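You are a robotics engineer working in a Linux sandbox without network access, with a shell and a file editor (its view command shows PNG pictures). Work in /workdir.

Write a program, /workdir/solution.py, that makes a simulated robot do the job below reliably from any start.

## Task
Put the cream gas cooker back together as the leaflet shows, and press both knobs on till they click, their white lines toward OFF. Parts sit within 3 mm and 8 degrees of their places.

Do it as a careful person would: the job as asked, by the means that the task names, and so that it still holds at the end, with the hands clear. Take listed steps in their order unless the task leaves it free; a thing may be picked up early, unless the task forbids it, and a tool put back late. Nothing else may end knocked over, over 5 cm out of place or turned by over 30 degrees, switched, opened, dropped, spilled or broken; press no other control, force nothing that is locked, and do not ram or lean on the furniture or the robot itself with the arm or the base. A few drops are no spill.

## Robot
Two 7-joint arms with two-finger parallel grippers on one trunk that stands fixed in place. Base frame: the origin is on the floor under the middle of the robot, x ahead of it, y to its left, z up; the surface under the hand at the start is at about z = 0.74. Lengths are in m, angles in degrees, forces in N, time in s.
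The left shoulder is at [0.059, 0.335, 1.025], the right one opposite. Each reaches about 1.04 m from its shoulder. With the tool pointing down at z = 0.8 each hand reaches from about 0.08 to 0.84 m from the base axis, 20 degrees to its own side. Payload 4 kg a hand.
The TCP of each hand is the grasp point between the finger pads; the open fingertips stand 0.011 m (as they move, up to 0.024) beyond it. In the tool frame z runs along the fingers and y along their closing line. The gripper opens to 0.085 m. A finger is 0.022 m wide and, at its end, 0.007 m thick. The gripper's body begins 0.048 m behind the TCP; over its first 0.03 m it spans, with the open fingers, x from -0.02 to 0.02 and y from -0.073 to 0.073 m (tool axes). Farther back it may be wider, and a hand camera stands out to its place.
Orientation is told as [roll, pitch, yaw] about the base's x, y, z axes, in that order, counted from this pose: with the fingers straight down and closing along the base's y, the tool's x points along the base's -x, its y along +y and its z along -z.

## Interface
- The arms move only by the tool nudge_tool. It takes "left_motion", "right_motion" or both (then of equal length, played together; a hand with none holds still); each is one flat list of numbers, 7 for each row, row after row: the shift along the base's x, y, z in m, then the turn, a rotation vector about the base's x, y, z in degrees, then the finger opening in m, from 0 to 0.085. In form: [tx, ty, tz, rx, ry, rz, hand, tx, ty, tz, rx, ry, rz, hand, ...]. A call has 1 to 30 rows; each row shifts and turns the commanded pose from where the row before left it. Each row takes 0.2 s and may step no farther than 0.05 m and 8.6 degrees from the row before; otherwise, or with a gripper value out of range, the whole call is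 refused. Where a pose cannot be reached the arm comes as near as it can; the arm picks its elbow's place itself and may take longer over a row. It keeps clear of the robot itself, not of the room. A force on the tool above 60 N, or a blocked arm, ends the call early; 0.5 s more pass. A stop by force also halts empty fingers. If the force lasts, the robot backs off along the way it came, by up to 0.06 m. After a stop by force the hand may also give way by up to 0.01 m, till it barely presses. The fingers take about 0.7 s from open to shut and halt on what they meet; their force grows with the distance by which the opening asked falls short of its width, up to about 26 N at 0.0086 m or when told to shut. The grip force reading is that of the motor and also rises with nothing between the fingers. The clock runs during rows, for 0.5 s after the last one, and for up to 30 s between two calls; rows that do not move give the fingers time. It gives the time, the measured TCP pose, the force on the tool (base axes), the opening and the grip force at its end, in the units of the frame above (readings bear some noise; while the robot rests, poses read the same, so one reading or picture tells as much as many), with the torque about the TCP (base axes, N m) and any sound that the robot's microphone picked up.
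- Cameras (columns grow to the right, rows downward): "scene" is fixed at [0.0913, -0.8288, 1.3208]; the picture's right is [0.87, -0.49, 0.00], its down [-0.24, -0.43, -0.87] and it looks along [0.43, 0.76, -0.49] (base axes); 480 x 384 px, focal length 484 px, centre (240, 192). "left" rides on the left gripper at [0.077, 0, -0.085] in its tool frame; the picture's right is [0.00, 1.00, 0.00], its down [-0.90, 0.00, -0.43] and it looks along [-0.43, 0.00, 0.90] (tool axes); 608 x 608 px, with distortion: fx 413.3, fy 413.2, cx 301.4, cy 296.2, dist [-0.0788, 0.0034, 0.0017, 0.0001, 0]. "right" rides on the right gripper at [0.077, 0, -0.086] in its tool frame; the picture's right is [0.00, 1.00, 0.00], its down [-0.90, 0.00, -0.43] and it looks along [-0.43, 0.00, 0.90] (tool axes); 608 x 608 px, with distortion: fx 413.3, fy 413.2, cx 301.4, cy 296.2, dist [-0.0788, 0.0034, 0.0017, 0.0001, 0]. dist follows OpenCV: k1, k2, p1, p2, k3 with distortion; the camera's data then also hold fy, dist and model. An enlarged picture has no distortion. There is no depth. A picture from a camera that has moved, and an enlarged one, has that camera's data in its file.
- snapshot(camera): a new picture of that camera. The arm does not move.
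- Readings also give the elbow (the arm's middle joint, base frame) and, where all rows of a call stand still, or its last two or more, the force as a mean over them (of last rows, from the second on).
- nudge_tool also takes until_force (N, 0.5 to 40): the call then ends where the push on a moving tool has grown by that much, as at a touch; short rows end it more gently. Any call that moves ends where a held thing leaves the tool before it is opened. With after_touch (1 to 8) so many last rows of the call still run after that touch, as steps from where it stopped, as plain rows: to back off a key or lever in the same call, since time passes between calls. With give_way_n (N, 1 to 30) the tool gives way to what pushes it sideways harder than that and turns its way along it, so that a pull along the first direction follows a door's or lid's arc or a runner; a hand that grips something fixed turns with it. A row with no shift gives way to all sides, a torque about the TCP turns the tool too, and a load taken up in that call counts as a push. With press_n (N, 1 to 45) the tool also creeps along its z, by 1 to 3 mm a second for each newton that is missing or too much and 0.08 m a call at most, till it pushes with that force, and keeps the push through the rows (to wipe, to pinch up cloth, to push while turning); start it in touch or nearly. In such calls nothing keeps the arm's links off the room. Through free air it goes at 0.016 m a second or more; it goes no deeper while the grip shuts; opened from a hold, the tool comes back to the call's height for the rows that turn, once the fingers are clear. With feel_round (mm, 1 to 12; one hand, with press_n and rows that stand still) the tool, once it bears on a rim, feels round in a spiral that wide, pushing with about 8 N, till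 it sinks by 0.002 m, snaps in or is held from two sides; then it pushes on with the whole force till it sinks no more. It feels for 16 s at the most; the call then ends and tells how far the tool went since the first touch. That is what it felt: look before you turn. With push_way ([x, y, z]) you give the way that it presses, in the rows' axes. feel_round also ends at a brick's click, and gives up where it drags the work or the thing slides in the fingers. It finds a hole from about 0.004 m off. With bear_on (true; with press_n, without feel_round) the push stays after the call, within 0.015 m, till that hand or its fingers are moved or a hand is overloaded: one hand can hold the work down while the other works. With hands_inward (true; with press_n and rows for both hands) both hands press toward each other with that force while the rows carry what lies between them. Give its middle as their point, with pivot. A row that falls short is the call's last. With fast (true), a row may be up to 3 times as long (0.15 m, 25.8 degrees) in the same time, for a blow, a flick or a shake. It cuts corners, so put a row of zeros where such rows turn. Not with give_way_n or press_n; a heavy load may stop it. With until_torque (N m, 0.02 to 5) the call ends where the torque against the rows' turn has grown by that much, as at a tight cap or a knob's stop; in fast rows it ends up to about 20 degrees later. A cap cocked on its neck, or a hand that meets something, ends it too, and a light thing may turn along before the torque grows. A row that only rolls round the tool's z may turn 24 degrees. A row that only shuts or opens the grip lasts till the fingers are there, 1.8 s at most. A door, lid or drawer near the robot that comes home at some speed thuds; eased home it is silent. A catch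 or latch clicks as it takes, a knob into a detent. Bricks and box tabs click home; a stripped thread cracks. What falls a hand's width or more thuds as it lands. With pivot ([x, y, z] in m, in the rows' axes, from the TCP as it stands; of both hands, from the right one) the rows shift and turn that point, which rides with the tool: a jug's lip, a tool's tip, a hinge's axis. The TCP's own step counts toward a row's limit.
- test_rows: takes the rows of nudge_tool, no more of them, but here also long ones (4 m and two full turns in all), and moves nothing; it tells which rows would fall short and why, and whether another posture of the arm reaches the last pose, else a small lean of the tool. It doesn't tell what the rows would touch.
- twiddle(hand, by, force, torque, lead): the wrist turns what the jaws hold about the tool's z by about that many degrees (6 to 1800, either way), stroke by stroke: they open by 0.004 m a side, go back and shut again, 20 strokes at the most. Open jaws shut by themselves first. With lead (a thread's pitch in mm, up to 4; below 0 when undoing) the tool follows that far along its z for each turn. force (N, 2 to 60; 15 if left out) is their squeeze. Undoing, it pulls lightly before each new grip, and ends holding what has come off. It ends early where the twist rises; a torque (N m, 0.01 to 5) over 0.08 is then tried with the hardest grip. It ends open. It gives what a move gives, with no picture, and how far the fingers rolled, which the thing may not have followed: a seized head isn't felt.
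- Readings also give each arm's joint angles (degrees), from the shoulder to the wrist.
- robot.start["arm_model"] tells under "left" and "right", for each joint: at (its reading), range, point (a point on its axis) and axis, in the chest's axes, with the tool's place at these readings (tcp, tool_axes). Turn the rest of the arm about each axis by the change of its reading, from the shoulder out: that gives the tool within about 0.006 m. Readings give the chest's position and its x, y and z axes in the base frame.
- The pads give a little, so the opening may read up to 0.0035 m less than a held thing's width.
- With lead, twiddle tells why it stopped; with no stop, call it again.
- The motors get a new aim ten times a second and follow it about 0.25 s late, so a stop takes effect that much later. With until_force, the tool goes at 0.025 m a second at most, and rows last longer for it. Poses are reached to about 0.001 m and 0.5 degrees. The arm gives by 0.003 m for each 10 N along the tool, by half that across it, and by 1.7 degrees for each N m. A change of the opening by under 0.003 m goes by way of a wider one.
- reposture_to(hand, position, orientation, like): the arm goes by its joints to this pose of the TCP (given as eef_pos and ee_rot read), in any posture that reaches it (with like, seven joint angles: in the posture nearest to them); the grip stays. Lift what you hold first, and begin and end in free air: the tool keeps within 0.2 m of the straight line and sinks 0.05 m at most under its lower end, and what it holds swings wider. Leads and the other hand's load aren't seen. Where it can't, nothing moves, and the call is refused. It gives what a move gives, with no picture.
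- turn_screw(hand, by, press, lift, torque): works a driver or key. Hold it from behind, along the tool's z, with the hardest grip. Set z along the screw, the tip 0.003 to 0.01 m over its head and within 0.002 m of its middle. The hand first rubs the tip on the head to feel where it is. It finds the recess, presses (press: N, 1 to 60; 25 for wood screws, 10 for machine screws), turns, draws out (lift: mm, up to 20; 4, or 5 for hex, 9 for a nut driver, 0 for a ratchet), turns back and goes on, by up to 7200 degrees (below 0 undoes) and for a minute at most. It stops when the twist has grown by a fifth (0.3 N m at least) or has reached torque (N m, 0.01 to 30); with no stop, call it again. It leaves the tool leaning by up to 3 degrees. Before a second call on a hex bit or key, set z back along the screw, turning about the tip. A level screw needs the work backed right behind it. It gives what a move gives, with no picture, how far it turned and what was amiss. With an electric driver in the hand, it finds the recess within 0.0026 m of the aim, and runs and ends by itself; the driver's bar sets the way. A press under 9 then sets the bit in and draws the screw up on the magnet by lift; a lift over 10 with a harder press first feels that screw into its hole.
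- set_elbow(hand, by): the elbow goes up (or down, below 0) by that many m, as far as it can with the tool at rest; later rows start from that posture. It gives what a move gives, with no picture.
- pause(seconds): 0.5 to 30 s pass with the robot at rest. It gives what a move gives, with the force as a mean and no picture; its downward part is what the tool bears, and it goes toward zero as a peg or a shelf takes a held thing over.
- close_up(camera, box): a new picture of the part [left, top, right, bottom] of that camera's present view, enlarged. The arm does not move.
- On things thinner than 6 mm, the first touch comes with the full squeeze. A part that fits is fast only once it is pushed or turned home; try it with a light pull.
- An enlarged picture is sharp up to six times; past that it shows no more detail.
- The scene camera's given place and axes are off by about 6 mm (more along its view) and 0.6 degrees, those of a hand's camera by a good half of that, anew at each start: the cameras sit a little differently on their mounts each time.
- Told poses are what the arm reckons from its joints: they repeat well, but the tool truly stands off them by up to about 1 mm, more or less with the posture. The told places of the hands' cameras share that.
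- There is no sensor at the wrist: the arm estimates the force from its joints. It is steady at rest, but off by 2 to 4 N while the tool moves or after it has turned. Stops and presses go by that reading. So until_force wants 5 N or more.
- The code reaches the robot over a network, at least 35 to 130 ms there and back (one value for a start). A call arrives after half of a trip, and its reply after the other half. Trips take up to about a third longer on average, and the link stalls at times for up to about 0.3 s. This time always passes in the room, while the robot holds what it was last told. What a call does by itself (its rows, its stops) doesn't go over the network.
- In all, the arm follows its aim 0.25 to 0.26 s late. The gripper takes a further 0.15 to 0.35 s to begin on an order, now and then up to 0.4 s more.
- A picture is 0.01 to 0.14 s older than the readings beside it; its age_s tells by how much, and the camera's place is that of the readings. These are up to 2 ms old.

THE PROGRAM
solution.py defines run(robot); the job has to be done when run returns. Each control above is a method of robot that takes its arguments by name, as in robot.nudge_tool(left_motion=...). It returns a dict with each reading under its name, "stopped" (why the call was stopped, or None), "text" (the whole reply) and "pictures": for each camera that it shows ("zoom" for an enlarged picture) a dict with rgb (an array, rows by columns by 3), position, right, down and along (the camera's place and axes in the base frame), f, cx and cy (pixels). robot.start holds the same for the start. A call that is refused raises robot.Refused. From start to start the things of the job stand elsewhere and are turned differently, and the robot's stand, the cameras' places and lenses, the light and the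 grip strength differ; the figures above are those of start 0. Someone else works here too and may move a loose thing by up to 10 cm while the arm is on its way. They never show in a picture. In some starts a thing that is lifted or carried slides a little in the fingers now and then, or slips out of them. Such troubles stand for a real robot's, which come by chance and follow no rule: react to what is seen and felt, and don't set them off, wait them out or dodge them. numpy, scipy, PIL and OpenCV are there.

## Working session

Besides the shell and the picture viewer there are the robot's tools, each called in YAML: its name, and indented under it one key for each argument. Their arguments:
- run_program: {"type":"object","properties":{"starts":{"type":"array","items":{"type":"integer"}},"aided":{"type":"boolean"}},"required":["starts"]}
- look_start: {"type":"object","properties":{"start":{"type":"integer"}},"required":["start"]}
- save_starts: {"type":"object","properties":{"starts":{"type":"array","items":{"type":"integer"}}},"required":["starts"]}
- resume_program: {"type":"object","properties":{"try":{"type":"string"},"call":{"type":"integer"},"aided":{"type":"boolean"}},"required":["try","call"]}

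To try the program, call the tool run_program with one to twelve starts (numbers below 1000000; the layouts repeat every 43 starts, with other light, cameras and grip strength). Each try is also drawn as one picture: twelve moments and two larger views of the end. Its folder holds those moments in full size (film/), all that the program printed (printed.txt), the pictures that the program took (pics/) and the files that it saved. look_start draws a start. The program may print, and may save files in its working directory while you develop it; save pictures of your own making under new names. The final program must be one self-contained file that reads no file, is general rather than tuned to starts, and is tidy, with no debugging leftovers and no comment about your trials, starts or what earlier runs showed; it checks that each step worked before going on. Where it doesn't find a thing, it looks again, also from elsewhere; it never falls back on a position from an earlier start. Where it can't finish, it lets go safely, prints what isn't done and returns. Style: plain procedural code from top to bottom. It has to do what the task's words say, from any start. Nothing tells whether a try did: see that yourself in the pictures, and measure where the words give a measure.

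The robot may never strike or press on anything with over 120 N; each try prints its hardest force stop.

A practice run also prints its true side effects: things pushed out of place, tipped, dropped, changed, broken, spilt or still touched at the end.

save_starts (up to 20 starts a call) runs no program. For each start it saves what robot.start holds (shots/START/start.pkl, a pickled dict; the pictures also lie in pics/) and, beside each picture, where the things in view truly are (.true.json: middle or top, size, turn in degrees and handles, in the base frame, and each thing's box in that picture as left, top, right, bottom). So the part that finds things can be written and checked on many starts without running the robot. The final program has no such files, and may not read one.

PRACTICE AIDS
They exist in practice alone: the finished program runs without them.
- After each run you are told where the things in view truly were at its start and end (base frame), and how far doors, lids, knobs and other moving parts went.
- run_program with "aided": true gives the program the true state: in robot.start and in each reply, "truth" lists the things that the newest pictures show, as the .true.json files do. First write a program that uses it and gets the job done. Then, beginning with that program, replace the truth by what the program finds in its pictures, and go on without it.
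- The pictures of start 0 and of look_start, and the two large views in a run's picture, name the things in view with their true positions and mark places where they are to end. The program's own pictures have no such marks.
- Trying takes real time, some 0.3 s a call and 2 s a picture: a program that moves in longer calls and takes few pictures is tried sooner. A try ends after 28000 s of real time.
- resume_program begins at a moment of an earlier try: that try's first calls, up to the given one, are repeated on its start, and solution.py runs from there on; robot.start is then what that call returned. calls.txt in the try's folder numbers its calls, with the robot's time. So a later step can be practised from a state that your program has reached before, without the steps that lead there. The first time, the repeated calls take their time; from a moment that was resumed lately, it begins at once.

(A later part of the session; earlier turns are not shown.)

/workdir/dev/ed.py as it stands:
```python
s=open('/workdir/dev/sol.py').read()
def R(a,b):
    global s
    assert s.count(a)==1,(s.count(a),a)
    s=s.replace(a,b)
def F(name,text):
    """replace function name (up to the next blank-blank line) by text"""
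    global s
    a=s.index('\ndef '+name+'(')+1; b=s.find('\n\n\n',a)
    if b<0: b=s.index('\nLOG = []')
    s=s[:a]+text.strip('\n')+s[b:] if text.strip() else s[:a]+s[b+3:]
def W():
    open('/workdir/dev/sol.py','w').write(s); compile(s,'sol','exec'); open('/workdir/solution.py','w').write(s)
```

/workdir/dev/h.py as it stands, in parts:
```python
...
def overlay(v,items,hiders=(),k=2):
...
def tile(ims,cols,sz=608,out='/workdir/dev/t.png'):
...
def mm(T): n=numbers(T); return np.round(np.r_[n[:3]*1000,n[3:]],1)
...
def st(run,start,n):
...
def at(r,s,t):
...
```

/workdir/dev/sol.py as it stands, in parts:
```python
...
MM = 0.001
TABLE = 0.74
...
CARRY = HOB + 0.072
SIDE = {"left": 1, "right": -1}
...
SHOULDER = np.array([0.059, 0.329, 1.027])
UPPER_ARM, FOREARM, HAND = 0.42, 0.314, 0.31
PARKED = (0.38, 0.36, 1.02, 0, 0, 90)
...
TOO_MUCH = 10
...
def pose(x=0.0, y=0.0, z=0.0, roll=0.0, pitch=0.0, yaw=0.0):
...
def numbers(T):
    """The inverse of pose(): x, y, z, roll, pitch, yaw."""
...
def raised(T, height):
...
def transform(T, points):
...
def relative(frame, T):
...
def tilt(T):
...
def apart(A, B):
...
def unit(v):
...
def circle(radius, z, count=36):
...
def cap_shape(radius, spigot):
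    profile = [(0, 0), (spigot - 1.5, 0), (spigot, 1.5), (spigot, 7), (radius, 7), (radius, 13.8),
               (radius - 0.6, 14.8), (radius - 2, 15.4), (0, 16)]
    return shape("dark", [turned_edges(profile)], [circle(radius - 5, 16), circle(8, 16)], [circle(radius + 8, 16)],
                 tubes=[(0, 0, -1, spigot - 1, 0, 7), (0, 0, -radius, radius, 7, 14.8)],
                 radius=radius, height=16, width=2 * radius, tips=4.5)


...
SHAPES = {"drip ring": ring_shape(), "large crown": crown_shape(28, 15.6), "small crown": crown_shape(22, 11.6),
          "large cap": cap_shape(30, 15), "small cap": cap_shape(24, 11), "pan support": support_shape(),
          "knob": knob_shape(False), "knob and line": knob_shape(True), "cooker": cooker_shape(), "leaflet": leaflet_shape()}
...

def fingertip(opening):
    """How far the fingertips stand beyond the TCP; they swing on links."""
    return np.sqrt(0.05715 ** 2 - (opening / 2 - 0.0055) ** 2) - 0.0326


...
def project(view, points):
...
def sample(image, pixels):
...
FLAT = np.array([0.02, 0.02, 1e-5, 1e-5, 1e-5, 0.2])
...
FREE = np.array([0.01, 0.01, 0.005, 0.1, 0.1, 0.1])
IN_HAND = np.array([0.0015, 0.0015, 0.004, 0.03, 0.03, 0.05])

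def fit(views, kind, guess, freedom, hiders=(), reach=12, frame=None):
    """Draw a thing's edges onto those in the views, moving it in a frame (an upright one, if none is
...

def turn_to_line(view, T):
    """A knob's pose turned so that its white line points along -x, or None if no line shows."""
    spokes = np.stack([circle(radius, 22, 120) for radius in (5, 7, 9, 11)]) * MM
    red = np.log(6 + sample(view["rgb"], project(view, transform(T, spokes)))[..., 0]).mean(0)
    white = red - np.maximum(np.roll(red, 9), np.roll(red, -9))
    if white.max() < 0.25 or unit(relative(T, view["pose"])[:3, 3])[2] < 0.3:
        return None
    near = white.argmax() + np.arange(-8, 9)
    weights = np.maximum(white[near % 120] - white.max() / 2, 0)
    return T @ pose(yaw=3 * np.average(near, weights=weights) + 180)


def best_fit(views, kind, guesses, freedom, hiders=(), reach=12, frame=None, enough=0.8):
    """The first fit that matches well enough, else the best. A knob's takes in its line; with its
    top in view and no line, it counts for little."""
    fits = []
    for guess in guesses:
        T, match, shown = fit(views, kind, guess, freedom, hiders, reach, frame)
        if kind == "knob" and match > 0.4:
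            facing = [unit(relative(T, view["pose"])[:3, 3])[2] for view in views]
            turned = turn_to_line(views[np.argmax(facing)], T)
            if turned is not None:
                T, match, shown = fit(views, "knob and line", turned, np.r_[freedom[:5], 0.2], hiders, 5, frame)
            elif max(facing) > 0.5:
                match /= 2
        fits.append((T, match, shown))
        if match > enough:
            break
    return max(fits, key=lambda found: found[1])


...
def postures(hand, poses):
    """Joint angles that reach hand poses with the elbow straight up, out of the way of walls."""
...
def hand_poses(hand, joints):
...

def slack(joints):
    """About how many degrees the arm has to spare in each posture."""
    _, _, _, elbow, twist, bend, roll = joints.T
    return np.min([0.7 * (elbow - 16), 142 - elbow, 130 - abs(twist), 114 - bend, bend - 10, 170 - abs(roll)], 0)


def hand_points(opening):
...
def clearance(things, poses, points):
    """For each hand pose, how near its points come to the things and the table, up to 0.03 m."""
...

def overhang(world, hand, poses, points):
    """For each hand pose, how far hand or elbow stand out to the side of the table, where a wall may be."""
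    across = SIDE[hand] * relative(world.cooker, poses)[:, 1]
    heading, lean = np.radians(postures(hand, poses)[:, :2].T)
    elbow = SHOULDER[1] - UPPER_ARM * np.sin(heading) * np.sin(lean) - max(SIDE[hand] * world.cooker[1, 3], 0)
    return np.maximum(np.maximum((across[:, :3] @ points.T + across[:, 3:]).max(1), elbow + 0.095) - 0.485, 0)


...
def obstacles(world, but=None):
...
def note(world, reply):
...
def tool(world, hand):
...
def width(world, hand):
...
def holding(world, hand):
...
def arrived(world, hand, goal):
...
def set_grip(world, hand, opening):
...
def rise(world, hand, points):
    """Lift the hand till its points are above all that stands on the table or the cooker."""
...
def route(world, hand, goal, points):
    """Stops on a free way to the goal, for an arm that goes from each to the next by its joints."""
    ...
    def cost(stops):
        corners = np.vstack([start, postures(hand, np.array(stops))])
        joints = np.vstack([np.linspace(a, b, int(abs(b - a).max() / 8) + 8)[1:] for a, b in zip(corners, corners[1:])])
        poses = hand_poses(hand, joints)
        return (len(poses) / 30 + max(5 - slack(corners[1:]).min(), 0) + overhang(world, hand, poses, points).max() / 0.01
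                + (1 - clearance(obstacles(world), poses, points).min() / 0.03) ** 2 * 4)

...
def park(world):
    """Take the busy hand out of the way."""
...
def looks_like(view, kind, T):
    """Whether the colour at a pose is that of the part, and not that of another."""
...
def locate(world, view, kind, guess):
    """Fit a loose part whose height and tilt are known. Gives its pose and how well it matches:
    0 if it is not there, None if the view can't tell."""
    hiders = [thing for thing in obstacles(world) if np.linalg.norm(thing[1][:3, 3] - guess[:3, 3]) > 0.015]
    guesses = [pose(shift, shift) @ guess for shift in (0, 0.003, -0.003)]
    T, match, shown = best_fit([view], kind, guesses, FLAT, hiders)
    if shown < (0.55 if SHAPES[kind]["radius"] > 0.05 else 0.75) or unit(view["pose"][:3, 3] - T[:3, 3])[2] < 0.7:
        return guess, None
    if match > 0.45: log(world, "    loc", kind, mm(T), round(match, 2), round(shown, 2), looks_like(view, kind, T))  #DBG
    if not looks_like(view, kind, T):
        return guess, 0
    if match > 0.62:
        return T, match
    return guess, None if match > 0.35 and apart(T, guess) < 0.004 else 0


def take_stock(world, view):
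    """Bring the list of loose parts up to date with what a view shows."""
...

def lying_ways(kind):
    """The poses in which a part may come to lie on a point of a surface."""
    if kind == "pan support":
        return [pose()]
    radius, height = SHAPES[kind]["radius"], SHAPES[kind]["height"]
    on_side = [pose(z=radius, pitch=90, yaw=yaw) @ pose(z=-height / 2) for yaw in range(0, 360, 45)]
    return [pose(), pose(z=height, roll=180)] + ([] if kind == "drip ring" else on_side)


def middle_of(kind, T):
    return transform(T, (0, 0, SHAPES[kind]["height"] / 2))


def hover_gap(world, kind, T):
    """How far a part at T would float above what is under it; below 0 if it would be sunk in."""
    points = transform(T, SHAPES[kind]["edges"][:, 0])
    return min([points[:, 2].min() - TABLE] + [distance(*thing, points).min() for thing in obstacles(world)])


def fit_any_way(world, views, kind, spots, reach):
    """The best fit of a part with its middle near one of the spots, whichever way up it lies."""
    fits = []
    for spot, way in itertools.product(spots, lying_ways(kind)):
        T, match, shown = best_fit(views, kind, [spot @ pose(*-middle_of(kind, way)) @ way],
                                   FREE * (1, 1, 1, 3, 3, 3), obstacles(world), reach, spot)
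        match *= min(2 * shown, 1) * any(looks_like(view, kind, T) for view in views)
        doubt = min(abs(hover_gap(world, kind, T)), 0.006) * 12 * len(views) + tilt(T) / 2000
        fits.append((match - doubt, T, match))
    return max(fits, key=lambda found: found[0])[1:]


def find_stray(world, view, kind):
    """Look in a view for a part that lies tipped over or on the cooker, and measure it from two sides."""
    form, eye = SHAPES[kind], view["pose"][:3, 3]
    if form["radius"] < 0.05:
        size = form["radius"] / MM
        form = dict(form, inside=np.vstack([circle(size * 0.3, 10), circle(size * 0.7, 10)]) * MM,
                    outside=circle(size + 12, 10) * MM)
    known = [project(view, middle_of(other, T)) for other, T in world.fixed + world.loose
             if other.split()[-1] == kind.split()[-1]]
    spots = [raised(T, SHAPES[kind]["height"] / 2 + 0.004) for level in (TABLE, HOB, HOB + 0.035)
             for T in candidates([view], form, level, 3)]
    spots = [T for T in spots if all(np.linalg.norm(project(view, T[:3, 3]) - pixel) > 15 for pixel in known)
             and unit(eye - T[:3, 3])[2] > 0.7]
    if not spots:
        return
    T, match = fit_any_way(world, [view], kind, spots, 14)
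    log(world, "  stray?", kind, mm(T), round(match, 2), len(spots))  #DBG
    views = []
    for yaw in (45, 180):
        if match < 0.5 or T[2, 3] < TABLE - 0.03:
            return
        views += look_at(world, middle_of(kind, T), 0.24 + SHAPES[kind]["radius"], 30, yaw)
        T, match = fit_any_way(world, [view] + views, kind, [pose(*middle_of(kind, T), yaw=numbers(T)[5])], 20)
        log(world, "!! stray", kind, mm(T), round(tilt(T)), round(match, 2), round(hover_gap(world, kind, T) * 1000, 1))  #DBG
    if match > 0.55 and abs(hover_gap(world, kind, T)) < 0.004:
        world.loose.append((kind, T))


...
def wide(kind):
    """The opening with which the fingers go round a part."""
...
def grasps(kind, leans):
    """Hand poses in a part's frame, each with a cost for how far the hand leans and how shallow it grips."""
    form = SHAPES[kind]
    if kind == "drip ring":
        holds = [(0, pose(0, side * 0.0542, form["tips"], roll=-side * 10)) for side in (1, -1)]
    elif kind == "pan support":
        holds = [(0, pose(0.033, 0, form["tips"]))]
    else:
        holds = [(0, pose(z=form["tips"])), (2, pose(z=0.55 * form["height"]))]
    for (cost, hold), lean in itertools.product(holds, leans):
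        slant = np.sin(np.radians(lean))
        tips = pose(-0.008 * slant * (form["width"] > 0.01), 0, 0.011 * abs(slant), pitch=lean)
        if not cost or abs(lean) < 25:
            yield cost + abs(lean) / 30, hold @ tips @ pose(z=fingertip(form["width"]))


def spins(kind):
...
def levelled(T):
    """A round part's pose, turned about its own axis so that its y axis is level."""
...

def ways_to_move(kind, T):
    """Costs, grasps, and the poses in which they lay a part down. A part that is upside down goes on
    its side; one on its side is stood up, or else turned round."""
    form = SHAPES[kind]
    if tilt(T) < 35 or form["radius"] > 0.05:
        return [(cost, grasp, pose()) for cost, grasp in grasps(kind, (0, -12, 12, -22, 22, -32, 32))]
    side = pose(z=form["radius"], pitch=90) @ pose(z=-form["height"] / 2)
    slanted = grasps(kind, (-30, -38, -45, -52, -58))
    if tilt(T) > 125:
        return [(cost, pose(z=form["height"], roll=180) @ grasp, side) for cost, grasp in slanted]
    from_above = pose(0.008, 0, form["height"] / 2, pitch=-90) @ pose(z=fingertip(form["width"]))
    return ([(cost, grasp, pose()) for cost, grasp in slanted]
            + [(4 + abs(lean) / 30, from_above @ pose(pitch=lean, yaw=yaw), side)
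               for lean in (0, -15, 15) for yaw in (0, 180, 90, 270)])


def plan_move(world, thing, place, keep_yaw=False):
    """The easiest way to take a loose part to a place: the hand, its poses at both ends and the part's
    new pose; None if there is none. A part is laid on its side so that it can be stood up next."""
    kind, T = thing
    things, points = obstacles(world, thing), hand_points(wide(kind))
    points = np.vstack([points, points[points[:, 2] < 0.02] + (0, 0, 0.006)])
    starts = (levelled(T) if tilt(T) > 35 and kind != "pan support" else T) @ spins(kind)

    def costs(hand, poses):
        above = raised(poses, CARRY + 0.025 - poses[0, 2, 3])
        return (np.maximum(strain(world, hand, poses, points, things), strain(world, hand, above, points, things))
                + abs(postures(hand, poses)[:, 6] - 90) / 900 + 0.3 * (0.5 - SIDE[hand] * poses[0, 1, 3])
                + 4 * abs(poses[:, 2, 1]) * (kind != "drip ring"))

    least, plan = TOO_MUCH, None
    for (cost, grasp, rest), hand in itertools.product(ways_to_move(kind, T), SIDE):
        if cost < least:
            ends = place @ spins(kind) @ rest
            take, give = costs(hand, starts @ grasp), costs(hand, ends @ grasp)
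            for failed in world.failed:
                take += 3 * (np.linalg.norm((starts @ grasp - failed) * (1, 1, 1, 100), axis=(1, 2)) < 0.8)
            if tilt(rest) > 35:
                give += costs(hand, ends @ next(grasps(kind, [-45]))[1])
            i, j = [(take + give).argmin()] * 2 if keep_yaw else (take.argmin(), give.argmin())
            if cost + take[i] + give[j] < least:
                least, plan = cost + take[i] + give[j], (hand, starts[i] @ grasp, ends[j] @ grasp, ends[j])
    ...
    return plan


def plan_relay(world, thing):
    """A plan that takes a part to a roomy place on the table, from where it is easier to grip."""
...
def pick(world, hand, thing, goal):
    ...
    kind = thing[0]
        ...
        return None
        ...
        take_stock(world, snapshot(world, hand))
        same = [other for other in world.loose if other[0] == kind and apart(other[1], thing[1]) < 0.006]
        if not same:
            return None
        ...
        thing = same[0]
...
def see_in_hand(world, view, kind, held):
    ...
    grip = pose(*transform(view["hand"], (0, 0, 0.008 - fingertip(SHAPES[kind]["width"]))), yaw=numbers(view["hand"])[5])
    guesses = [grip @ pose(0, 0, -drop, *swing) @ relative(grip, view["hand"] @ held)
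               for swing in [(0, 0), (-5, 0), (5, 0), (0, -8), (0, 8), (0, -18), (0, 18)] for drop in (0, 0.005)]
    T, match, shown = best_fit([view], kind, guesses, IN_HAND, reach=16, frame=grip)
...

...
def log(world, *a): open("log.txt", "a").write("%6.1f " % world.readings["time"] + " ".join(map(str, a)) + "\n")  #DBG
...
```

```bash
cd /workdir/dev; python3 - <<'E'
from ed import *
R("IN_HAND = np.array([0.0015, 0.0015, 0.004, 0.03, 0.03, 0.05])","IN_HAND = np.array([0.004, 0.0015, 0.004, 0.03, 0.03, 0.05])")
R('''    guesses = [grip @ pose(0, 0, -drop, *swing) @ relative(grip, view["hand"] @ held)
               for swing in [(0, 0), (-5, 0), (5, 0), (0, -8), (0, 8), (0, -18), (0, 18)] for drop in (0, 0.005)]''',
'''    guesses = [grip @ pose(x * MM, 0, z * MM, *swing) @ relative(grip, view["hand"] @ held)
               for swing in [(0, 0), (-5, 0), (5, 0), (0, -7), (0, 7), (0, -17), (0, 17)]
               for x, z in [(0, 0), (0, -5), (4, -1), (-4, -1)]]''')
R("radius=radius, height=16, width=2 * radius, tips=4.5)","radius=radius, height=16, width=2 * radius, tips=4.5, spigot=spigot)")
R('''def turn_to_line(view, T):''','''def shades(view, T, rings):
    """The logarithm of red, green and blue along circles (r, z) round a part's axis, every 3 degrees."""
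    points = np.stack([circle(r, z, 120) for r, z in rings]) * MM
    return np.log(6 + sample(view["rgb"], project(view, transform(T, points))))


def wrong_way_round(view, kind, T):
    """Whether a crown's ports or a cap's spigot show at the other end than the pose has them."""
    form, eye = SHAPES[kind], relative(T, view["pose"])[:3, 3]
    if "crown" in kind:
        facing = (circle(1, 0, 120) * unit(eye - circle(form["radius"], 0.01, 120))).sum(1)
        side = facing > max(0.18, 0.6 * facing.max())
        light = shades(view, T, [(form["radius"] / MM, z) for z in (15, 5)])[..., 0]
        upper, lower = abs(light - (np.roll(light, 2, 1) + np.roll(light, -2, 1)) / 2)
        return side.sum() > 15 and (lower - upper)[side].mean() > 0.04
    if "cap" in kind and abs(unit(eye)[2]) > 0.5:
        light = shades(view, T, [(form["spigot"] / MM + r, 16 * (eye[2] > 0)) for r in range(-7, 4)])
        light = light[..., :2].reshape(11, 12, -1).mean(2)
        edge = abs(light[2:-2] - (light[:-4] + light[4:]) / 2).mean(1)
        return (edge[3:].max() > max(0.075, 3 * edge[0])) == (eye[2] > 0)
    return False


def turn_to_line(view, T):''')
R('''    spokes = np.stack([circle(radius, 22, 120) for radius in (5, 7, 9, 11)]) * MM
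    red = np.log(6 + sample(view["rgb"], project(view, transform(T, spokes)))[..., 0]).mean(0)
''','''    red = shades(view, T, [(r, 22.4) for r in (5, 7, 9, 11)])[..., 0].mean(0)
''')
R('''    """The first fit that matches well enough, else the best. A knob's takes in its line; with its
    top in view and no line, it counts for little."""''','''    """The first fit that matches well enough, else the best. A knob's takes in its line.
    A fit that has the part the wrong way round counts for little."""''')
R('''            elif max(facing) > 0.5:
                match /= 2
''','''            elif max(facing) > 0.5:
                match *= 0.3
        match *= 1 - 0.7 * np.mean([wrong_way_round(view, kind, T) for view in views])
''')
R('''    guesses = [pose(shift, shift) @ guess for shift in (0, 0.003, -0.003)]
    T, match, shown = best_fit([view], kind, guesses, FLAT, hiders)
''','''    T, match, shown = fit([view], kind, guess, FLAT, hiders)
    start = guess @ turned_over(kind) if match > 0.35 and wrong_way_round(view, kind, guess if match < 0.6 else T) else guess
    T, match, shown = best_fit([view], kind, [pose(d, d) @ start for d in (0, 0.003, -0.003)], FLAT, hiders)
''')
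R('''    T, match, shown = fit([view], kind, guess, FLAT, hiders)
    start = guess @ turned_over(kind) if match > 0.35 and wrong_way_round(view, kind, guess if match < 0.6 else T) else guess
    T, match, shown = best_fit([view], kind, [pose(d, d) @ start for d in (0, 0.003, -0.003)], FLAT, hiders)
''','''    T, match, shown = best_fit([view], kind, [pose(d, d) @ guess for d in (0, 0.003, -0.003)], FLAT, hiders)
    if match < 0.62 and shown > 0.75 and kind.endswith(("crown", "cap")):
        T, match, shown = best_fit([view], kind, [T, guess @ turned_over(kind)], FLAT, hiders)
''')
R('''def fingertip(opening):''','''def middle_of(kind, T):
    return transform(T, (0, 0, SHAPES[kind]["height"] / 2))


def turned_over(kind):
    return pose(z=SHAPES[kind]["height"], roll=180)


def on_its_side(kind, slant=90):
    form = SHAPES[kind]
    return pose(z=form["radius"] * np.sin(np.radians(slant)), pitch=slant) @ pose(z=-form["height"] / 2)


def fingertip(opening):''')
R('''def middle_of(kind, T):
    return transform(T, (0, 0, SHAPES[kind]["height"] / 2))


def hover_gap''','def hover_gap')
F('lying_ways','''
def lying_ways(kind):
    """The poses in which a part may come to lie on a point of a surface."""
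    if SHAPES[kind]["radius"] > 0.05:
        return [pose(roll=roll, pitch=pitch) for roll, pitch in [(0, 0), (15, 0), (-15, 0), (0, 15), (0, -15)]]
    return [pose(), turned_over(kind)] + [pose(yaw=yaw) @ on_its_side(kind) for yaw in range(0, 360, 45)]
''')
F('ways_to_move','''
def ways_to_move(kind, T):
    """Costs, grasps, and the poses in which they lay a part down. A part that is upside down goes on
    its side, a cap so far that it tips upright. One on its side is stood up, or else turned round."""
    form = SHAPES[kind]
    if tilt(T) < 35 or form["radius"] > 0.05:
        return [(cost, grasp, pose()) for cost, grasp in grasps(kind, (0, -5, 5, -12, 12, -22, 22, -32, 32))]
    slanted = grasps(kind, (-22, -30, -38, -45, -52, -58))
    if tilt(T) > 125:
        rest = on_its_side(kind, 76 if "cap" in kind else 90)
        return [(cost, turned_over(kind) @ grasp, rest) for cost, grasp in slanted]
    from_above = pose(0.008, 0, form["height"] / 2, pitch=-90) @ pose(z=fingertip(form["width"]))
    return ([(cost, grasp, pose()) for cost, grasp in slanted]
            + [(5 + abs(lean) / 30, from_above @ pose(pitch=lean, yaw=yaw), on_its_side(kind, 76 if "cap" in kind else 90))
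               for lean in (0, -15, 15) for yaw in (0, 180, 90, 270)])
''')
R('''    if tilt(T) > 125:
        rest = on_its_side(kind, 76 if "cap" in kind else 90)
        return [(cost, turned_over(kind) @ grasp, rest) for''','''    if tilt(T) > 125:
        return [(cost, turned_over(kind) @ grasp, rest) for''')
R('''    slanted = grasps(kind, (-22, -30, -38, -45, -52, -58))
''','''    slanted, rest = grasps(kind, (-22, -30, -38, -45, -52, -58)), on_its_side(kind, 76 if "cap" in kind else 90)
''')
R('''yaw=yaw), on_its_side(kind, 76 if "cap" in kind else 90))''','''yaw=yaw), rest)''')
R("if tilt(rest) > 35:","if tilt(rest) > 85:")
R('(2, pose(z=0.55 * form["height"]))','(2, pose(z=form["height"] - 0.007))')
R('''def slack(joints):''','''def after_descent(joints, height):
    """The postures in which straight descents end; the arm makes them with the least joint motion."""
    for _ in range(3):
        poses = hand_poses("left", (joints[:, None] + np.eye(8, 7) * 0.001).reshape(-1, 7)).reshape(-1, 8, 16)
        per_height = np.linalg.pinv((poses[:, :7] - poses[:, 7:]) / 0.001, 1e-3)[:, 11]
        joints = joints - per_height * height / 3
    return joints


def slack(joints):''')
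F('overhang','''
def overhang(world, hand, joints, points):
    """For each posture, how far hand or elbow stand out to the side of the table, where a wall may be."""
    across = SIDE[hand] * relative(world.cooker, hand_poses(hand, joints))[:, 1]
    heading, lean = np.radians(joints[:, :2].T)
    elbow = SHOULDER[1] - UPPER_ARM * np.sin(heading) * np.sin(lean) - max(SIDE[hand] * world.cooker[1, 3], 0)
    return np.maximum(np.maximum((across[:, :3] @ points.T + across[:, 3:]).max(1), elbow + 0.085) - 0.485, 0)
''')
F('strain','''
def strain(world, hand, poses, points, things, least=0.002, descent=0.0):
    """A cost for each hand pose, reached from so far above; TOO_MUCH or more where it is out of reach
    or too near to something, the parked arm included."""
    costs, above = np.full(len(poses), 2.0 * TOO_MUCH), raised(poses, descent)
    spare = np.minimum(slack(postures(hand, poses)), slack(postures(hand, above)))
    good = (spare > 0) & (SIDE[hand] * (poses[:, 1, 3] + HAND * poses[:, 1, 2]) > 0.22 - PARKED[1])
    if good.any():
        joints = after_descent(postures(hand, above[good]), descent)
        gap = np.min([clearance(things, raised(poses[good], up), points) for up in {0, descent / 5, descent}], 0)
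        costs[good] = (np.maximum(1 - np.minimum(spare[good], slack(joints)) / 15, 0) ** 2
                       + 3 * np.maximum(1 - gap / 0.013, 0) ** 2 + TOO_MUCH * (gap < least)
                       + (overhang(world, hand, joints, points) / 0.007) ** 2)
    return costs
''')
R('''        above = raised(poses, CARRY + 0.025 - poses[0, 2, 3])
        return (np.maximum(strain(world, hand, poses, points, things), strain(world, hand, above, points, things))
''','''        return (strain(world, hand, poses, points, things, descent=max(CARRY + 0.025 - poses[0, 2, 3], 0.07))
''')
R("overhang(world, hand, poses, points).max() / 0.01","overhang(world, hand, joints, points).max() / 0.005")
F('travel','''
def swing_to(world, hand, goal, splits=2):
    """Take the arm to a pose by its joints; a way that it refuses is split in two."""
    target, joints = numbers(goal).tolist(), postures(hand, goal[None])
    try:
        note(world, world.robot.reposture_to(hand=hand, position=target[:3], orientation=target[3:], like=joints[0].tolist()))
    except world.robot.Refused:
        log(world, "!! refused", __import__("sys").exc_info()[1], mm(goal))  #DBG
        middle = hand_poses(hand, (joints + world.readings[hand + "_joint angles"]) / 2)[0]
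        return splits > 0 and all(swing_to(world, hand, stop, splits - 1) for stop in (middle, goal))
    log(world, "  at", hand, mm(goal), "J", np.int32(world.readings[hand + "_joint angles"]), *([] if arrived(world, hand, goal) else ["FAILED", mm(tool(world, hand))]))  #DBG
    return arrived(world, hand, goal)


def travel(world, hand, goal, opening, load=np.zeros((0, 3))):
    """Take the hand, with the points of its load, through free air. Tells whether it got there."""
    if world.busy not in (None, hand):
        park(world)
    world.busy = hand
    for _ in range(2):
        rise(world, hand, np.vstack([hand_points(width(world, hand)), load]))
        if opening != world.opening[hand]:
            set_grip(world, hand, opening)
        if len(load) and not holding(world, hand):
            return False
        stops = route(world, hand, goal, np.vstack([hand_points(width(world, hand)), load]))
        if all(swing_to(world, hand, stop) for stop in stops):
            return True
    return False
''')
R('''if other[0] == kind and apart(other[1], thing[1]) < 0.006]''','''if other[0] == kind and apart(other[1], thing[1]) < 0.006
                and tilt(relative(thing[1], other[1])) < 20]''')
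R('''    for yaw in (45, 180):
        if match < 0.5 or''','''    for needed, yaw in ((0.62, 45), (0.5, 180)):
        if match < needed or''')
R(" + tilt(T) / 2000\n"," + tilt(T) / 5000\n")
W()
E
cat > t8.py <<'E'
from h import *
sol.look_at=lambda *a:[]
for n in range(at(17,17,390),at(17,17,453)+1):
    w,v=st(17,17,n)
    if width(w,w.hand)>.08:
        T=pose(.6967,.0961,.8374,180); print(n,sample(v['free'],project(v,T[None,:3,3])),best_fit([v],'large cap',[T],FREE)[1],looks_like(v,'large cap',T),end=' ');o=[];sol.log=lambda w,*a:o.append(a); find_stray(w,v,'large cap'); print(*o[0] if o else '')
sol.log=lambda w,*a:print(*a)
for a in ((17,19,32),(17,19,33),(17,19,46),(17,19,47),(17,17,40)):
    w,v=st(*a); take_stock(w,v)
t=time.time();plan_relay(w,[t for t in w.loose if t[0]=='large cap'][0]);print(time.time()-t)
w,v=st(17,19,78); t=time.time(); plan_move(w,('knob',pose(.6911,.054,.74,yaw=62.7)),w.cooker@w.steps[0][1],True); print(time.time()-t)
E
python3 t8.py | grep -v " loc "
```

```text
45 [1.] 1.0 True   stray? large cap [451.3 55.7 797.1 -2.2 8.0 2.1] 0.65 9
46 [0.] 0.9473684210526315 True   stray? large cap [478.4 69.4 837.1 -3.3 74.7 3.3] 0.33 4
47 [1.] 1.0 True   stray? large cap [432.7 68.0 798.2 0.3 6.6 -1.1] 0.83 9
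48 [0.] 0.0 False   stray? large cap [497.7 92.4 804.9 -5.5 76.6 5.1] 0.42 5
49 [1.] 0.8947368421052632 True   stray? large cap [689.7 98.1 803.3 -3.5 10.8 -1.9] 0.57 9
50 [1.] 0.7763157894736842 True   stray? large cap [704.1 104.9 799.9 2.9 -9.3 0.1] 0.57 8
51 [0.] 0.0 False   stray? large cap [378.1 -287.2 753.4 -9.2 89.5 -62.3] 0.66 6
52 [0.] 0.0 False   stray? large cap [273.9 -367.0 797.3 0.2 -1.3 3.4] 0.33 2
53 [1.] 0.8289473684210527 True   stray? large cap [684.7 97.8 835.1 1.1 6.5 -0.5] 0.72 9
54 [1.] 0.7763157894736842 True   stray? large cap [675.9 215.8 753.6 -173.1 76.7 83.1] 0.69 7
55 [1.] 0.9868421052631579 True   stray? large cap [693.4 98.4 814.9 -177.5 2.5 0.3] 0.57 5
  NEW small crown [483.1 421.5 760.0 -180.0 -0.0 3.0]
  NEW small cap [640.3 -364.9 756.0 -180.0 -0.0 0.9]
  NEW large cap [713.8 458.1 756.0 180.0 0.0 0.3]
PLAN large cap [713.8 458.1 756.0 180.0 0.0 0.3] 2.12 False left [710.9 451.9 766.3 0.0 -38.0 65.4] [531.5 340.4 771.3 0.0 66.0 -90.0]
0.2396547794342041
PLAN knob [691.1 54.0 740.0 0.0 -0.0 62.7] 10 True
2.3232080936431885
```

```bash
cd /workdir/dev; cat > t8.py <<'E'
from h import *
sol.look_at=lambda *a:[]
T0=pose(.6967,.0961,.8374,180)
faw=sol.fit_any_way;ims=[]
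def spy(w,views,kind,spots,reach):
    u=project(views[0],middle_of(kind,T0))
    for s in spots:
        d=np.linalg.norm(project(views[0],s[:3,3])-u)
        if d<40:
            T,m=faw(w,views,kind,[s],reach); print('  ',mm(s)[:3],round(d),mm(T),round(m,2))
    im=overlay(views[0],[],k=1)
    for s in spots: cv2.circle(im,tuple(project(views[0],s[:3,3]).astype(int).tolist()),4,(0,0,255),-1)
    ims.append(im)
    return faw(w,views,kind,spots,reach)
sol.fit_any_way=spy
for n in (45,47,49):
    w,v=st(17,17,n); find_stray(w,v,'large cap')
tile(ims,3,480)
w,v=st(17,19,78); k='knob';T=pose(.6911,.054,.74,yaw=62.7); pts=hand_points(wide(k))
for c,g in grasps(k,(0,5,-5)):
    P=T@spins(k)@g; cl=clearance(obstacles(w),P,pts); sl=slack(postures('left',P)); i=np.argsort(-cl)[:3]; print(c,cl[i]*1000,sl[i],[mm(P[j])[5] for j in i])
print(mm(w.cooker),mm(w.fixed[0][1]))
E
python3 t8.py | sed 's/np.float64//g'
```

```text
   [696.  96. 752.] 3 [696.  96. 744.   0.  -0.   0.] 0.0
   [705. 120. 752.] 24 [705. 120. 744.   0.  -0.   0.] 0.0
   [693.  90. 807.] 10 [ 698.6   98.   816.7 -179.6    2.7    0. ] 0.6
   [699. 114. 807.] 21 [ 696.8  105.5  809.2 -179.8   73.1 -135.2] 0.5
   [696. 102. 842.] 9 [693.1  96.9 832.2  -2.   22.8  -2.3] 0.59
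  stray? large cap [451.3 55.7 797.1 -2.2 8.0 2.1] 0.65 9
!! stray large cap [450.4 55.2 795.0 -3.8 6.6 4.8] 8 0.59 53.2
!! stray large cap [450.4 55.2 793.8 -3.4 3.7 6.9] 5 0.55 52.7
   [702.  93. 752.] 3 [702.  93. 744.   0.  -0.   0.] 0.0
   [693.  90. 807.] 10 [698.9  84.2 804.2   0.2  70.4  85.1] 0.57
   [717. 105. 807.] 25 [ 726.4   99.3  806.8   -3.6   84.7 -176.4] 0.5
   [699. 102. 842.] 9 [693.5  99.1 831.9   9.2  15.9   0.5] 0.58
  stray? large cap [432.7 68.0 798.2 0.3 6.6 -1.1] 0.83 9
!! stray large cap [431.9 68.1 797.2 0.7 7.1 -3.6] 7 0.81 55.5
!! stray large cap [431.5 67.8 795.6 0.1 6.1 -4.8] 6 0.81 54.2
   [663.  99. 752.] 2 [663.  99. 744.   0.  -0.   0.] 0.0
   [690.  93. 752.] 30 [690.  93. 744.   0.  -0.   0.] 0.0
   [690.  90. 807.] 11 [689.7  98.1 803.3  -3.5  10.8  -1.9] 0.57
   [666. 105. 807.] 28 [ 668.4   96.8  807.9   24.1   87.7 -179.2] 0.5
   [708.  84. 842.] 20 [705.1  72.1 840.6  -2.3  75.6  87.7] 0.43
   [684.  99. 842.] 26 [688.5  94.8 832.7 -14.7  -9.6   1.2] 0.32
  stray? large cap [689.7 98.1 803.3 -3.5 10.8 -1.9] 0.57 9
0.0 [-4.82 -4.82 -5.74] [16.64 16.21  6.21] [(-177.3), (2.7), (-7.3)]
0.16666666666666666 [-1.67 -3.29 -5.16] [6.46 5.41 7.68] [(2.7), (-7.3), (12.7)]
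0.16666666666666666 [-1.67 -3.29 -5.16] [6.46 5.56 7.68] [(-177.3), (172.7), (-167.3)]
2.0 [0.26 0.26 0.26] [16.34 16.34 16.21] [(-177.3), (172.7), (2.7)]
2.1666666666666665 [ 3.05  0.68 -0.15] [ 6.01  5.09 23.78] [(2.7), (-7.3), (-177.3)]
2.1666666666666665 [ 3.05  0.68 -0.15] [ 6.01  5.09 18.42] [(-177.3), (172.7), (2.7)]
[590.   49.  795.    0.    0.   -0.1] [822.  -3. 740.   0.  -0.   0.]
```

View /workdir/dev/t.png

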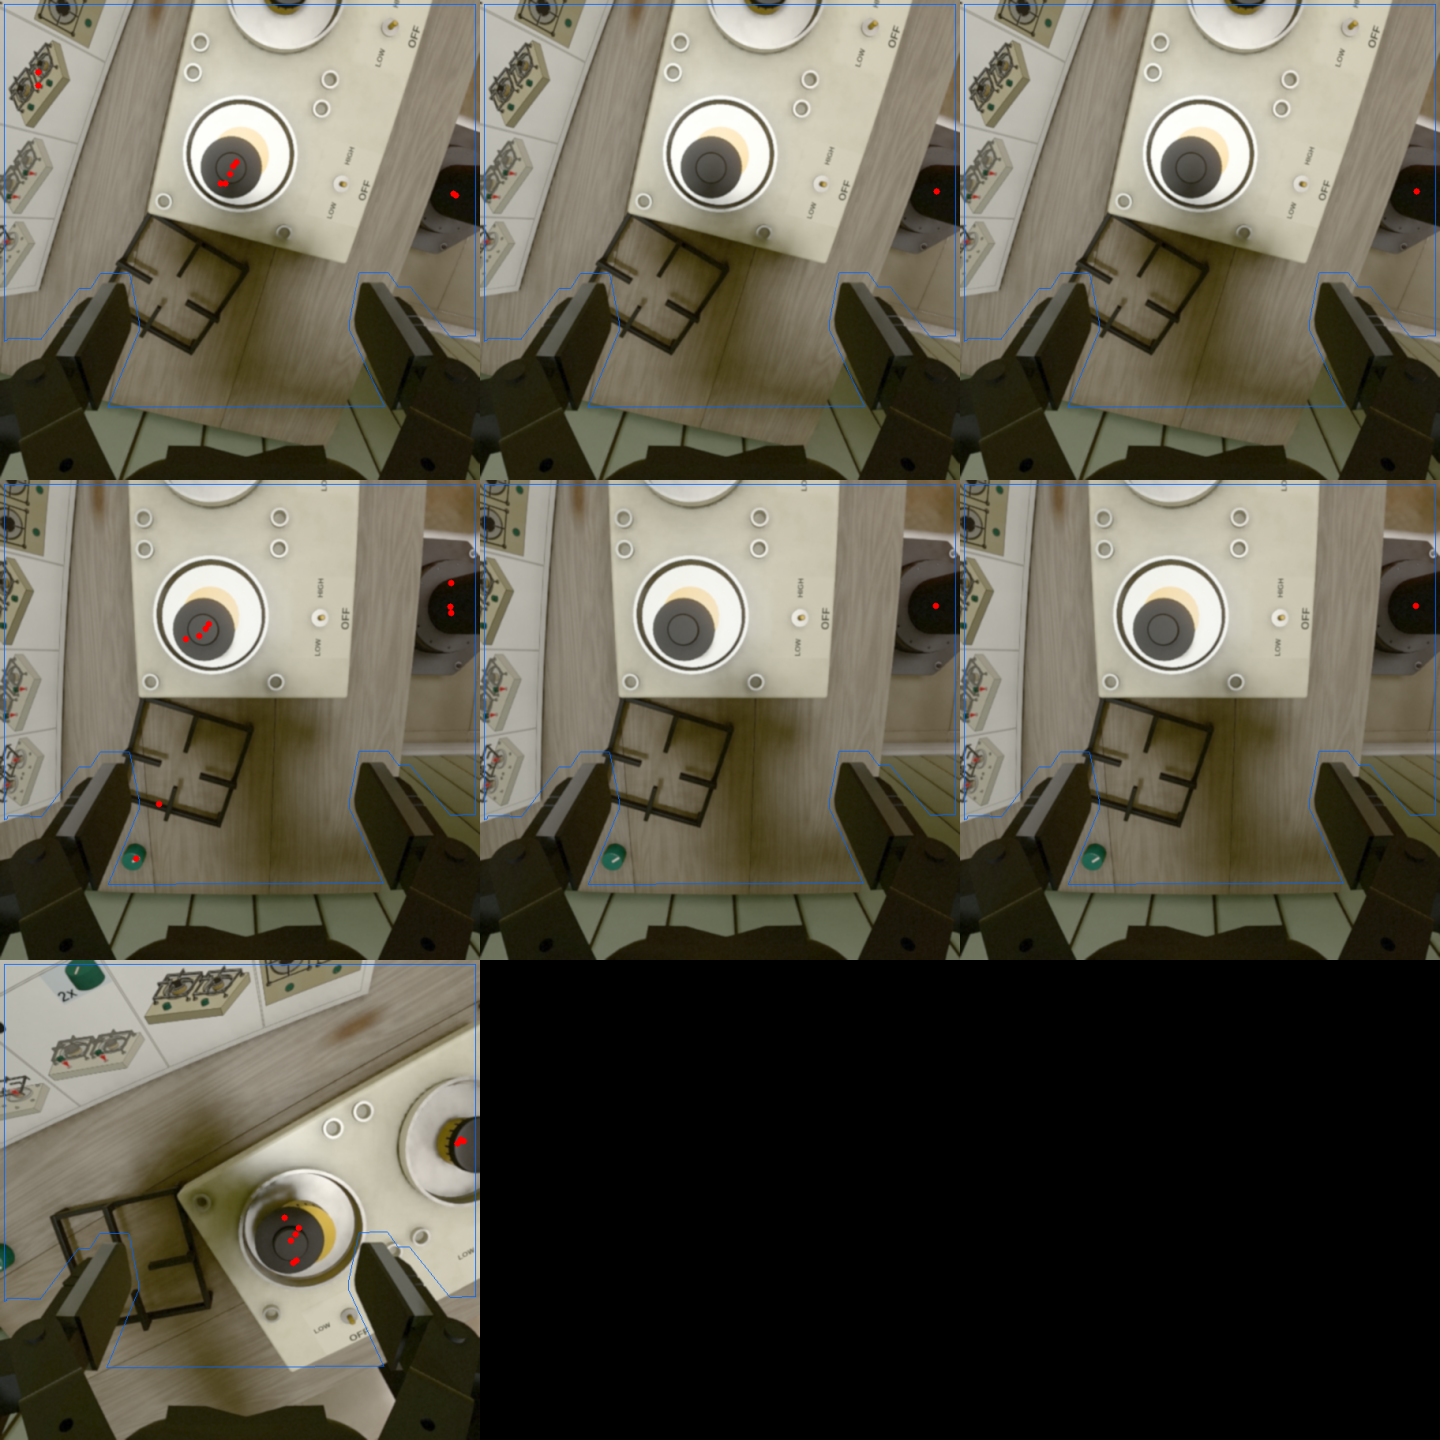

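```bash
cd /workdir/dev; python3 - <<'E'
from ed import *
R("FREE = np.array([0.01, 0.01, 0.005, 0.1, 0.1, 0.1])","ROUGH = np.array([0.01, 0.01, 0.01, 0.02, 0.02, 0.1])\nFREE = np.array([0.03, 0.03, 0.04, 0.3, 0.3, 0.3])")
R("FREE * (1, 1, 2, 0.2, 0.2, 1)","ROUGH")
R('''@ way],
                                   FREE * (1, 1, 1, 3, 3, 3), obstacles''','''@ way],
                                   FREE, obstacles''')
R('''        doubt = min(abs(hover_gap(world, kind, T)), 0.006) * 12 * len(views) + tilt(T) / 5000''',
'''        doubt = abs(hover_gap(world, kind, T)) * 5 * len(views) ** 2 + tilt(T) / 5000''')
R("circle(size * 0.7, 10)","circle(size * 0.75, 10)")
R("circle(size + 12, 10)","circle(size + 7, 10)")
R("if match < needed or T[2, 3] < TABLE - 0.03:","if match < needed or abs(hover_gap(world, kind, T)) > 0.035:")
R('''(2, pose(z=form["height"] - 0.007))]''','''*((2 + 100 * abs(x), pose(x, 0, form["height"] - 0.007)) for x in (0, -0.0045, 0.0045))]''')
R('''holds = [(0, pose(z=form["tips"])), *((2 + 100 * abs(x), pose(x, 0, form["height"] - 0.007)) for x in (0, -0.0045, 0.0045))]''',
'''holds = [(0, pose(z=form["tips"]))]
        holds += [(2 + abs(x) / 9, pose(x * MM, 0, form["height"] - 0.007)) for x in (0, -4.5, 4.5)]''')
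R("for _ in range(10)):","for _ in range(12)):")
W()
E
cat > t8.py <<'E'
from h import *
sol.look_at=lambda *a:[]
for n in range(45,56):
    w,v=st(17,17,n);o=[];sol.log=lambda w,*a:o.append(a); find_stray(w,v,'large cap'); print(n,*o[0] if o else '',len(o))
sol.log=lambda w,*a:print(*a)
for r,s,ns,k in ((17,17,(53,54,55),'large cap'),(15,4,(40,41,42),'large cap'),(13,3,(54,56,57),'knob'),(17,18,at(17,18,441.2)+np.arange(-1,2),'knob'),(17,18,at(17,18,507.9)+np.arange(-1,2),'knob'),(17,17,at(17,17,672.5)+np.arange(-1,2),'large cap')):
    w,v=st(r,s,ns[0]); rest=[[st(r,s,n)[1]] for n in ns[:0:-1]]; sol.look_at=lambda *a:rest.pop(); w.loose=[t for t in w.loose if t[0]!=k]; find_stray(w,v,k); plan_relay(w,w.loose[-1])
w,v=st(17,19,78); t=time.time(); plan_move(w,('knob',pose(.6911,.054,.74,yaw=62.7)),w.cooker@w.steps[0][1],True); print(time.time()-t)
E
python3 t8.py | grep -v " loc "
```

```text
45   stray? large cap [697.1 96.0 834.4 -179.5 1.8 0.0] 1.0 9 3
46   stray? large cap [391.4 -22.6 803.2 1.4 89.9 -41.8] 0.0 1 1
47   stray? large cap [696.6 96.3 834.7 178.1 -0.4 0.0] 1.0 9 3
48   stray? large cap [386.1 -6.6 805.8 179.2 85.7 137.5] 0.0 2 1
49   stray? large cap [695.8 97.3 834.7 178.0 0.7 5.8] 0.89 9 3
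50   stray? large cap [697.3 96.6 835.6 -179.4 -0.1 -0.3] 0.78 7 3
51   stray? large cap [387.2 -300.2 798.0 4.8 89.3 130.2] 0.58 6 1
52   stray? large cap [272.2 -374.3 807.3 12.0 89.3 97.5] 0.29 2 1
53   stray? large cap [684.6 97.9 834.9 1.6 6.5 2.1] 0.72 9 3
54   stray? large cap [697.7 96.5 836.0 -179.4 0.4 2.3] 0.76 8 3
55   stray? large cap [696.3 96.4 835.8 179.4 1.2 -1.0] 1.0 5 3
  stray? large cap [684.6 97.9 834.9 1.6 6.5 2.1] 0.72 9
!! stray large cap [696.6 95.6 837.6 -179.0 0.1 -1.2] 179 0.74 0.7
!! stray large cap [696.6 96.0 837.7 -179.8 0.2 -4.8] 180 0.82 1.2
PLAN large cap [696.6 96.0 837.7 -179.8 0.2 -4.8] 2.14 False left [693.3 90.0 848.0 0.3 -38.1 61.2] [524.7 301.6 771.3 0.0 66.0 -110.0]
  stray? large cap [574.5 131.7 819.2 -1.0 -3.5 -0.1] 0.99 9
!! stray large cap [574.4 131.8 820.5 -0.3 -0.0 -2.3] 0 0.97 -0.6
!! stray large cap [574.1 131.7 820.9 -1.2 -0.6 0.2] 1 0.86 -0.4
PLAN large cap [574.1 131.7 820.9 -1.2 -0.6 0.2] 0.57 False right [572.9 132.3 845.3 -1.2 -5.6 0.3] [468.4 -308.4 764.4 0.0 -5.0 -70.0]
  stray? knob [623.1 362.8 749.9 170.3 88.7 -159.8] 0.98 6
!! stray knob [622.1 362.5 756.2 90.9 -56.9 119.3] 90 0.78 0.3
!! stray knob [622.2 362.5 756.1 89.9 -57.8 119.8] 90 0.83 0.2
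PLAN knob [622.2 362.5 756.1 89.9 -57.8 119.8] 5.46 False left [629.1 372.5 770.8 -0.1 20.0 119.6] [510.5 370.4 771.6 0.0 -0.0 40.0]
  stray? knob [428.9 188.1 762.4 179.9 -1.1 0.0] 1.0 5
!! stray knob [428.7 188.3 764.1 169.2 0.1 -0.9] 169 0.9 -0.9
!! stray knob [428.9 187.9 761.5 179.9 2.0 0.1] 178 0.76 -1.0
PLAN knob [428.9 187.9 761.5 179.9 2.0 0.1] 10 False
PLAN knob [428.9 187.9 761.5 179.9 2.0 0.1] 10 False
PLAN knob [428.9 187.9 761.5 179.9 2.0 0.1] 10 False
PLAN knob [428.9 187.9 761.5 179.9 2.0 0.1] 10 False
PLAN knob [428.9 187.9 761.5 179.9 2.0 0.1] 10 False
PLAN knob [428.9 187.9 761.5 179.9 2.0 0.1] 10 False
PLAN knob [428.9 187.9 761.5 179.9 2.0 0.1] 10 False
PLAN knob [428.9 187.9 761.5 179.9 2.0 0.1] 10 False
  stray? knob [510.5 327.2 767.0 -22.7 82.0 -172.6] 0.75 5
!! stray knob [492.7 317.1 756.7 158.0 78.4 -172.4] 101 0.98 -2.0
!! stray knob [492.5 316.8 757.2 -100.2 -2.9 -59.6] 100 0.87 -1.3
PLAN knob [492.5 316.8 757.2 -100.2 -2.9 -59.6] 5.57 False left [504.3 323.6 770.6 0.0 -10.2 -150.1] [499.0 320.5 771.6 0.0 -0.0 90.0]
  stray? large cap [526.3 319.7 767.1 161.5 86.2 120.7] 0.8 9
!! stray large cap [526.5 319.6 770.2 -165.6 86.4 153.7] 94 0.62 -0.6
!! stray large cap [526.1 320.0 771.5 -176.5 83.1 142.7] 97 0.7 0.1
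PLAN large cap [526.1 320.0 771.5 -176.5 83.1 142.7] 5.18 False left [533.1 313.9 781.5 0.0 -6.9 139.2] [530.0 322.1 779.8 -0.0 14.0 120.0]
PLAN knob [691.1 54.0 740.0 0.0 -0.0 62.7] 10 True
4.404163360595703
```

```bash
cd /workdir/dev; cat >> h.py <<'E'
def why(w,k,T,hand='left',top=4):
    pts=hand_points(wide(k)); pts=np.vstack([pts,pts[pts[:,2]<.02]+(0,0,.006)]); S=(levelled(T) if tilt(T)>35 else T)@spins(k); R=[]
    for c,g,rest in ways_to_move(k,T):
        P=S@g; d=max(CARRY+.025-P[0,2,3],.07); A=raised(P,d); q=after_descent(postures(hand,A),d)
        M=np.c_[slack(postures(hand,P)),slack(postures(hand,A)),slack(q),clearance(obstacles(w),P,pts)*1e3,clearance(obstacles(w),raised(P,d/5),pts)*1e3,overhang(w,hand,q,pts)*1e3,strain(w,hand,P,pts,obstacles(w),descent=d)]
        bad=np.maximum(-M[:,:2].min(1),0)+np.maximum(2-M[:,3:5].min(1),0)*2+M[:,5]/4+c/3
        i=bad.argmin(); R.append((bad[i],c,mm(P[i])[3:],M[i]))
    for r in sorted(R,key=lambda r:r[0])[:top]: print('   ',round(r[1],2),*r[2:])
E
cat > t8.py <<'E'
from h import *
w,v=st(17,19,78); w.loose=[]; why(w,'knob',pose(.6911,.054,.74,yaw=62.7)); print()
w,v=st(17,18,at(17,18,441.2)); w.loose=[]; why(w,'knob',pose(.4289,.1879,.7615,179.9,2)); print()
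why(w,'knob',pose(.4925,.3168,.7572,-100.2,-2.9,-59.6),top=7)
E
python3 t8.py
```

```text
    2.5 [   0.    -0.  -177.3] [14.97  7.23 16.59  4.47  7.98  0.    1.56]
    2.5 [ 0.  -0.   2.7] [14.97  7.23 16.05  4.47  7.98  0.    1.56]
    2.67 [   0.     5.  -177.3] [22.71 16.95 23.77  1.87  7.4   0.   12.2 ]
    2.67 [ 0.  -5.   2.7] [18.2  16.95 18.17  1.87  7.4   0.   12.2 ]

    0.73 [ -2.2 -22.  -86.3] [19.33 26.98 15.63  3.6   3.6   0.    1.57]
    1.0 [ -2.3 -30.  -86. ] [20.85 25.21 19.58  3.58  3.58  0.    1.58]
    1.27 [ -2.5 -38.  -85.6] [21.13 24.03 19.84  3.8   3.8   0.    1.5 ]
    2.73 [ -2.2 -22.  -86.3] [20.55 27.05 17.55  3.62  3.62  0.    1.56]

    5.0 [-0.  10.2 29.9] [12.69 14.75 13.08 30.   30.    0.    0.02]
    5.0 [   0.   -10.2 -150.1] [37.52 49.41 36.99 30.   30.    0.    0.  ]
    5.0 [ 10.2   0.  119.9] [37.52 49.41 36.99 20.25 30.    0.    0.  ]
    5.0 [-10.2  -0.  -60.1] [37.52 49.41 36.99 20.25 30.    0.    0.  ]
    5.5 [-0.  -4.8 29.9] [15.98 24.81 15.48 30.   30.    0.    0.  ]
    5.5 [   0.   -25.2 -150.1] [45.29 30.65 45.89 30.   30.    0.    0.  ]
    5.5 [ 10.5 -14.8 117.2] [49.52 38.73 48.95  9.79 30.    0.    0.18]
```

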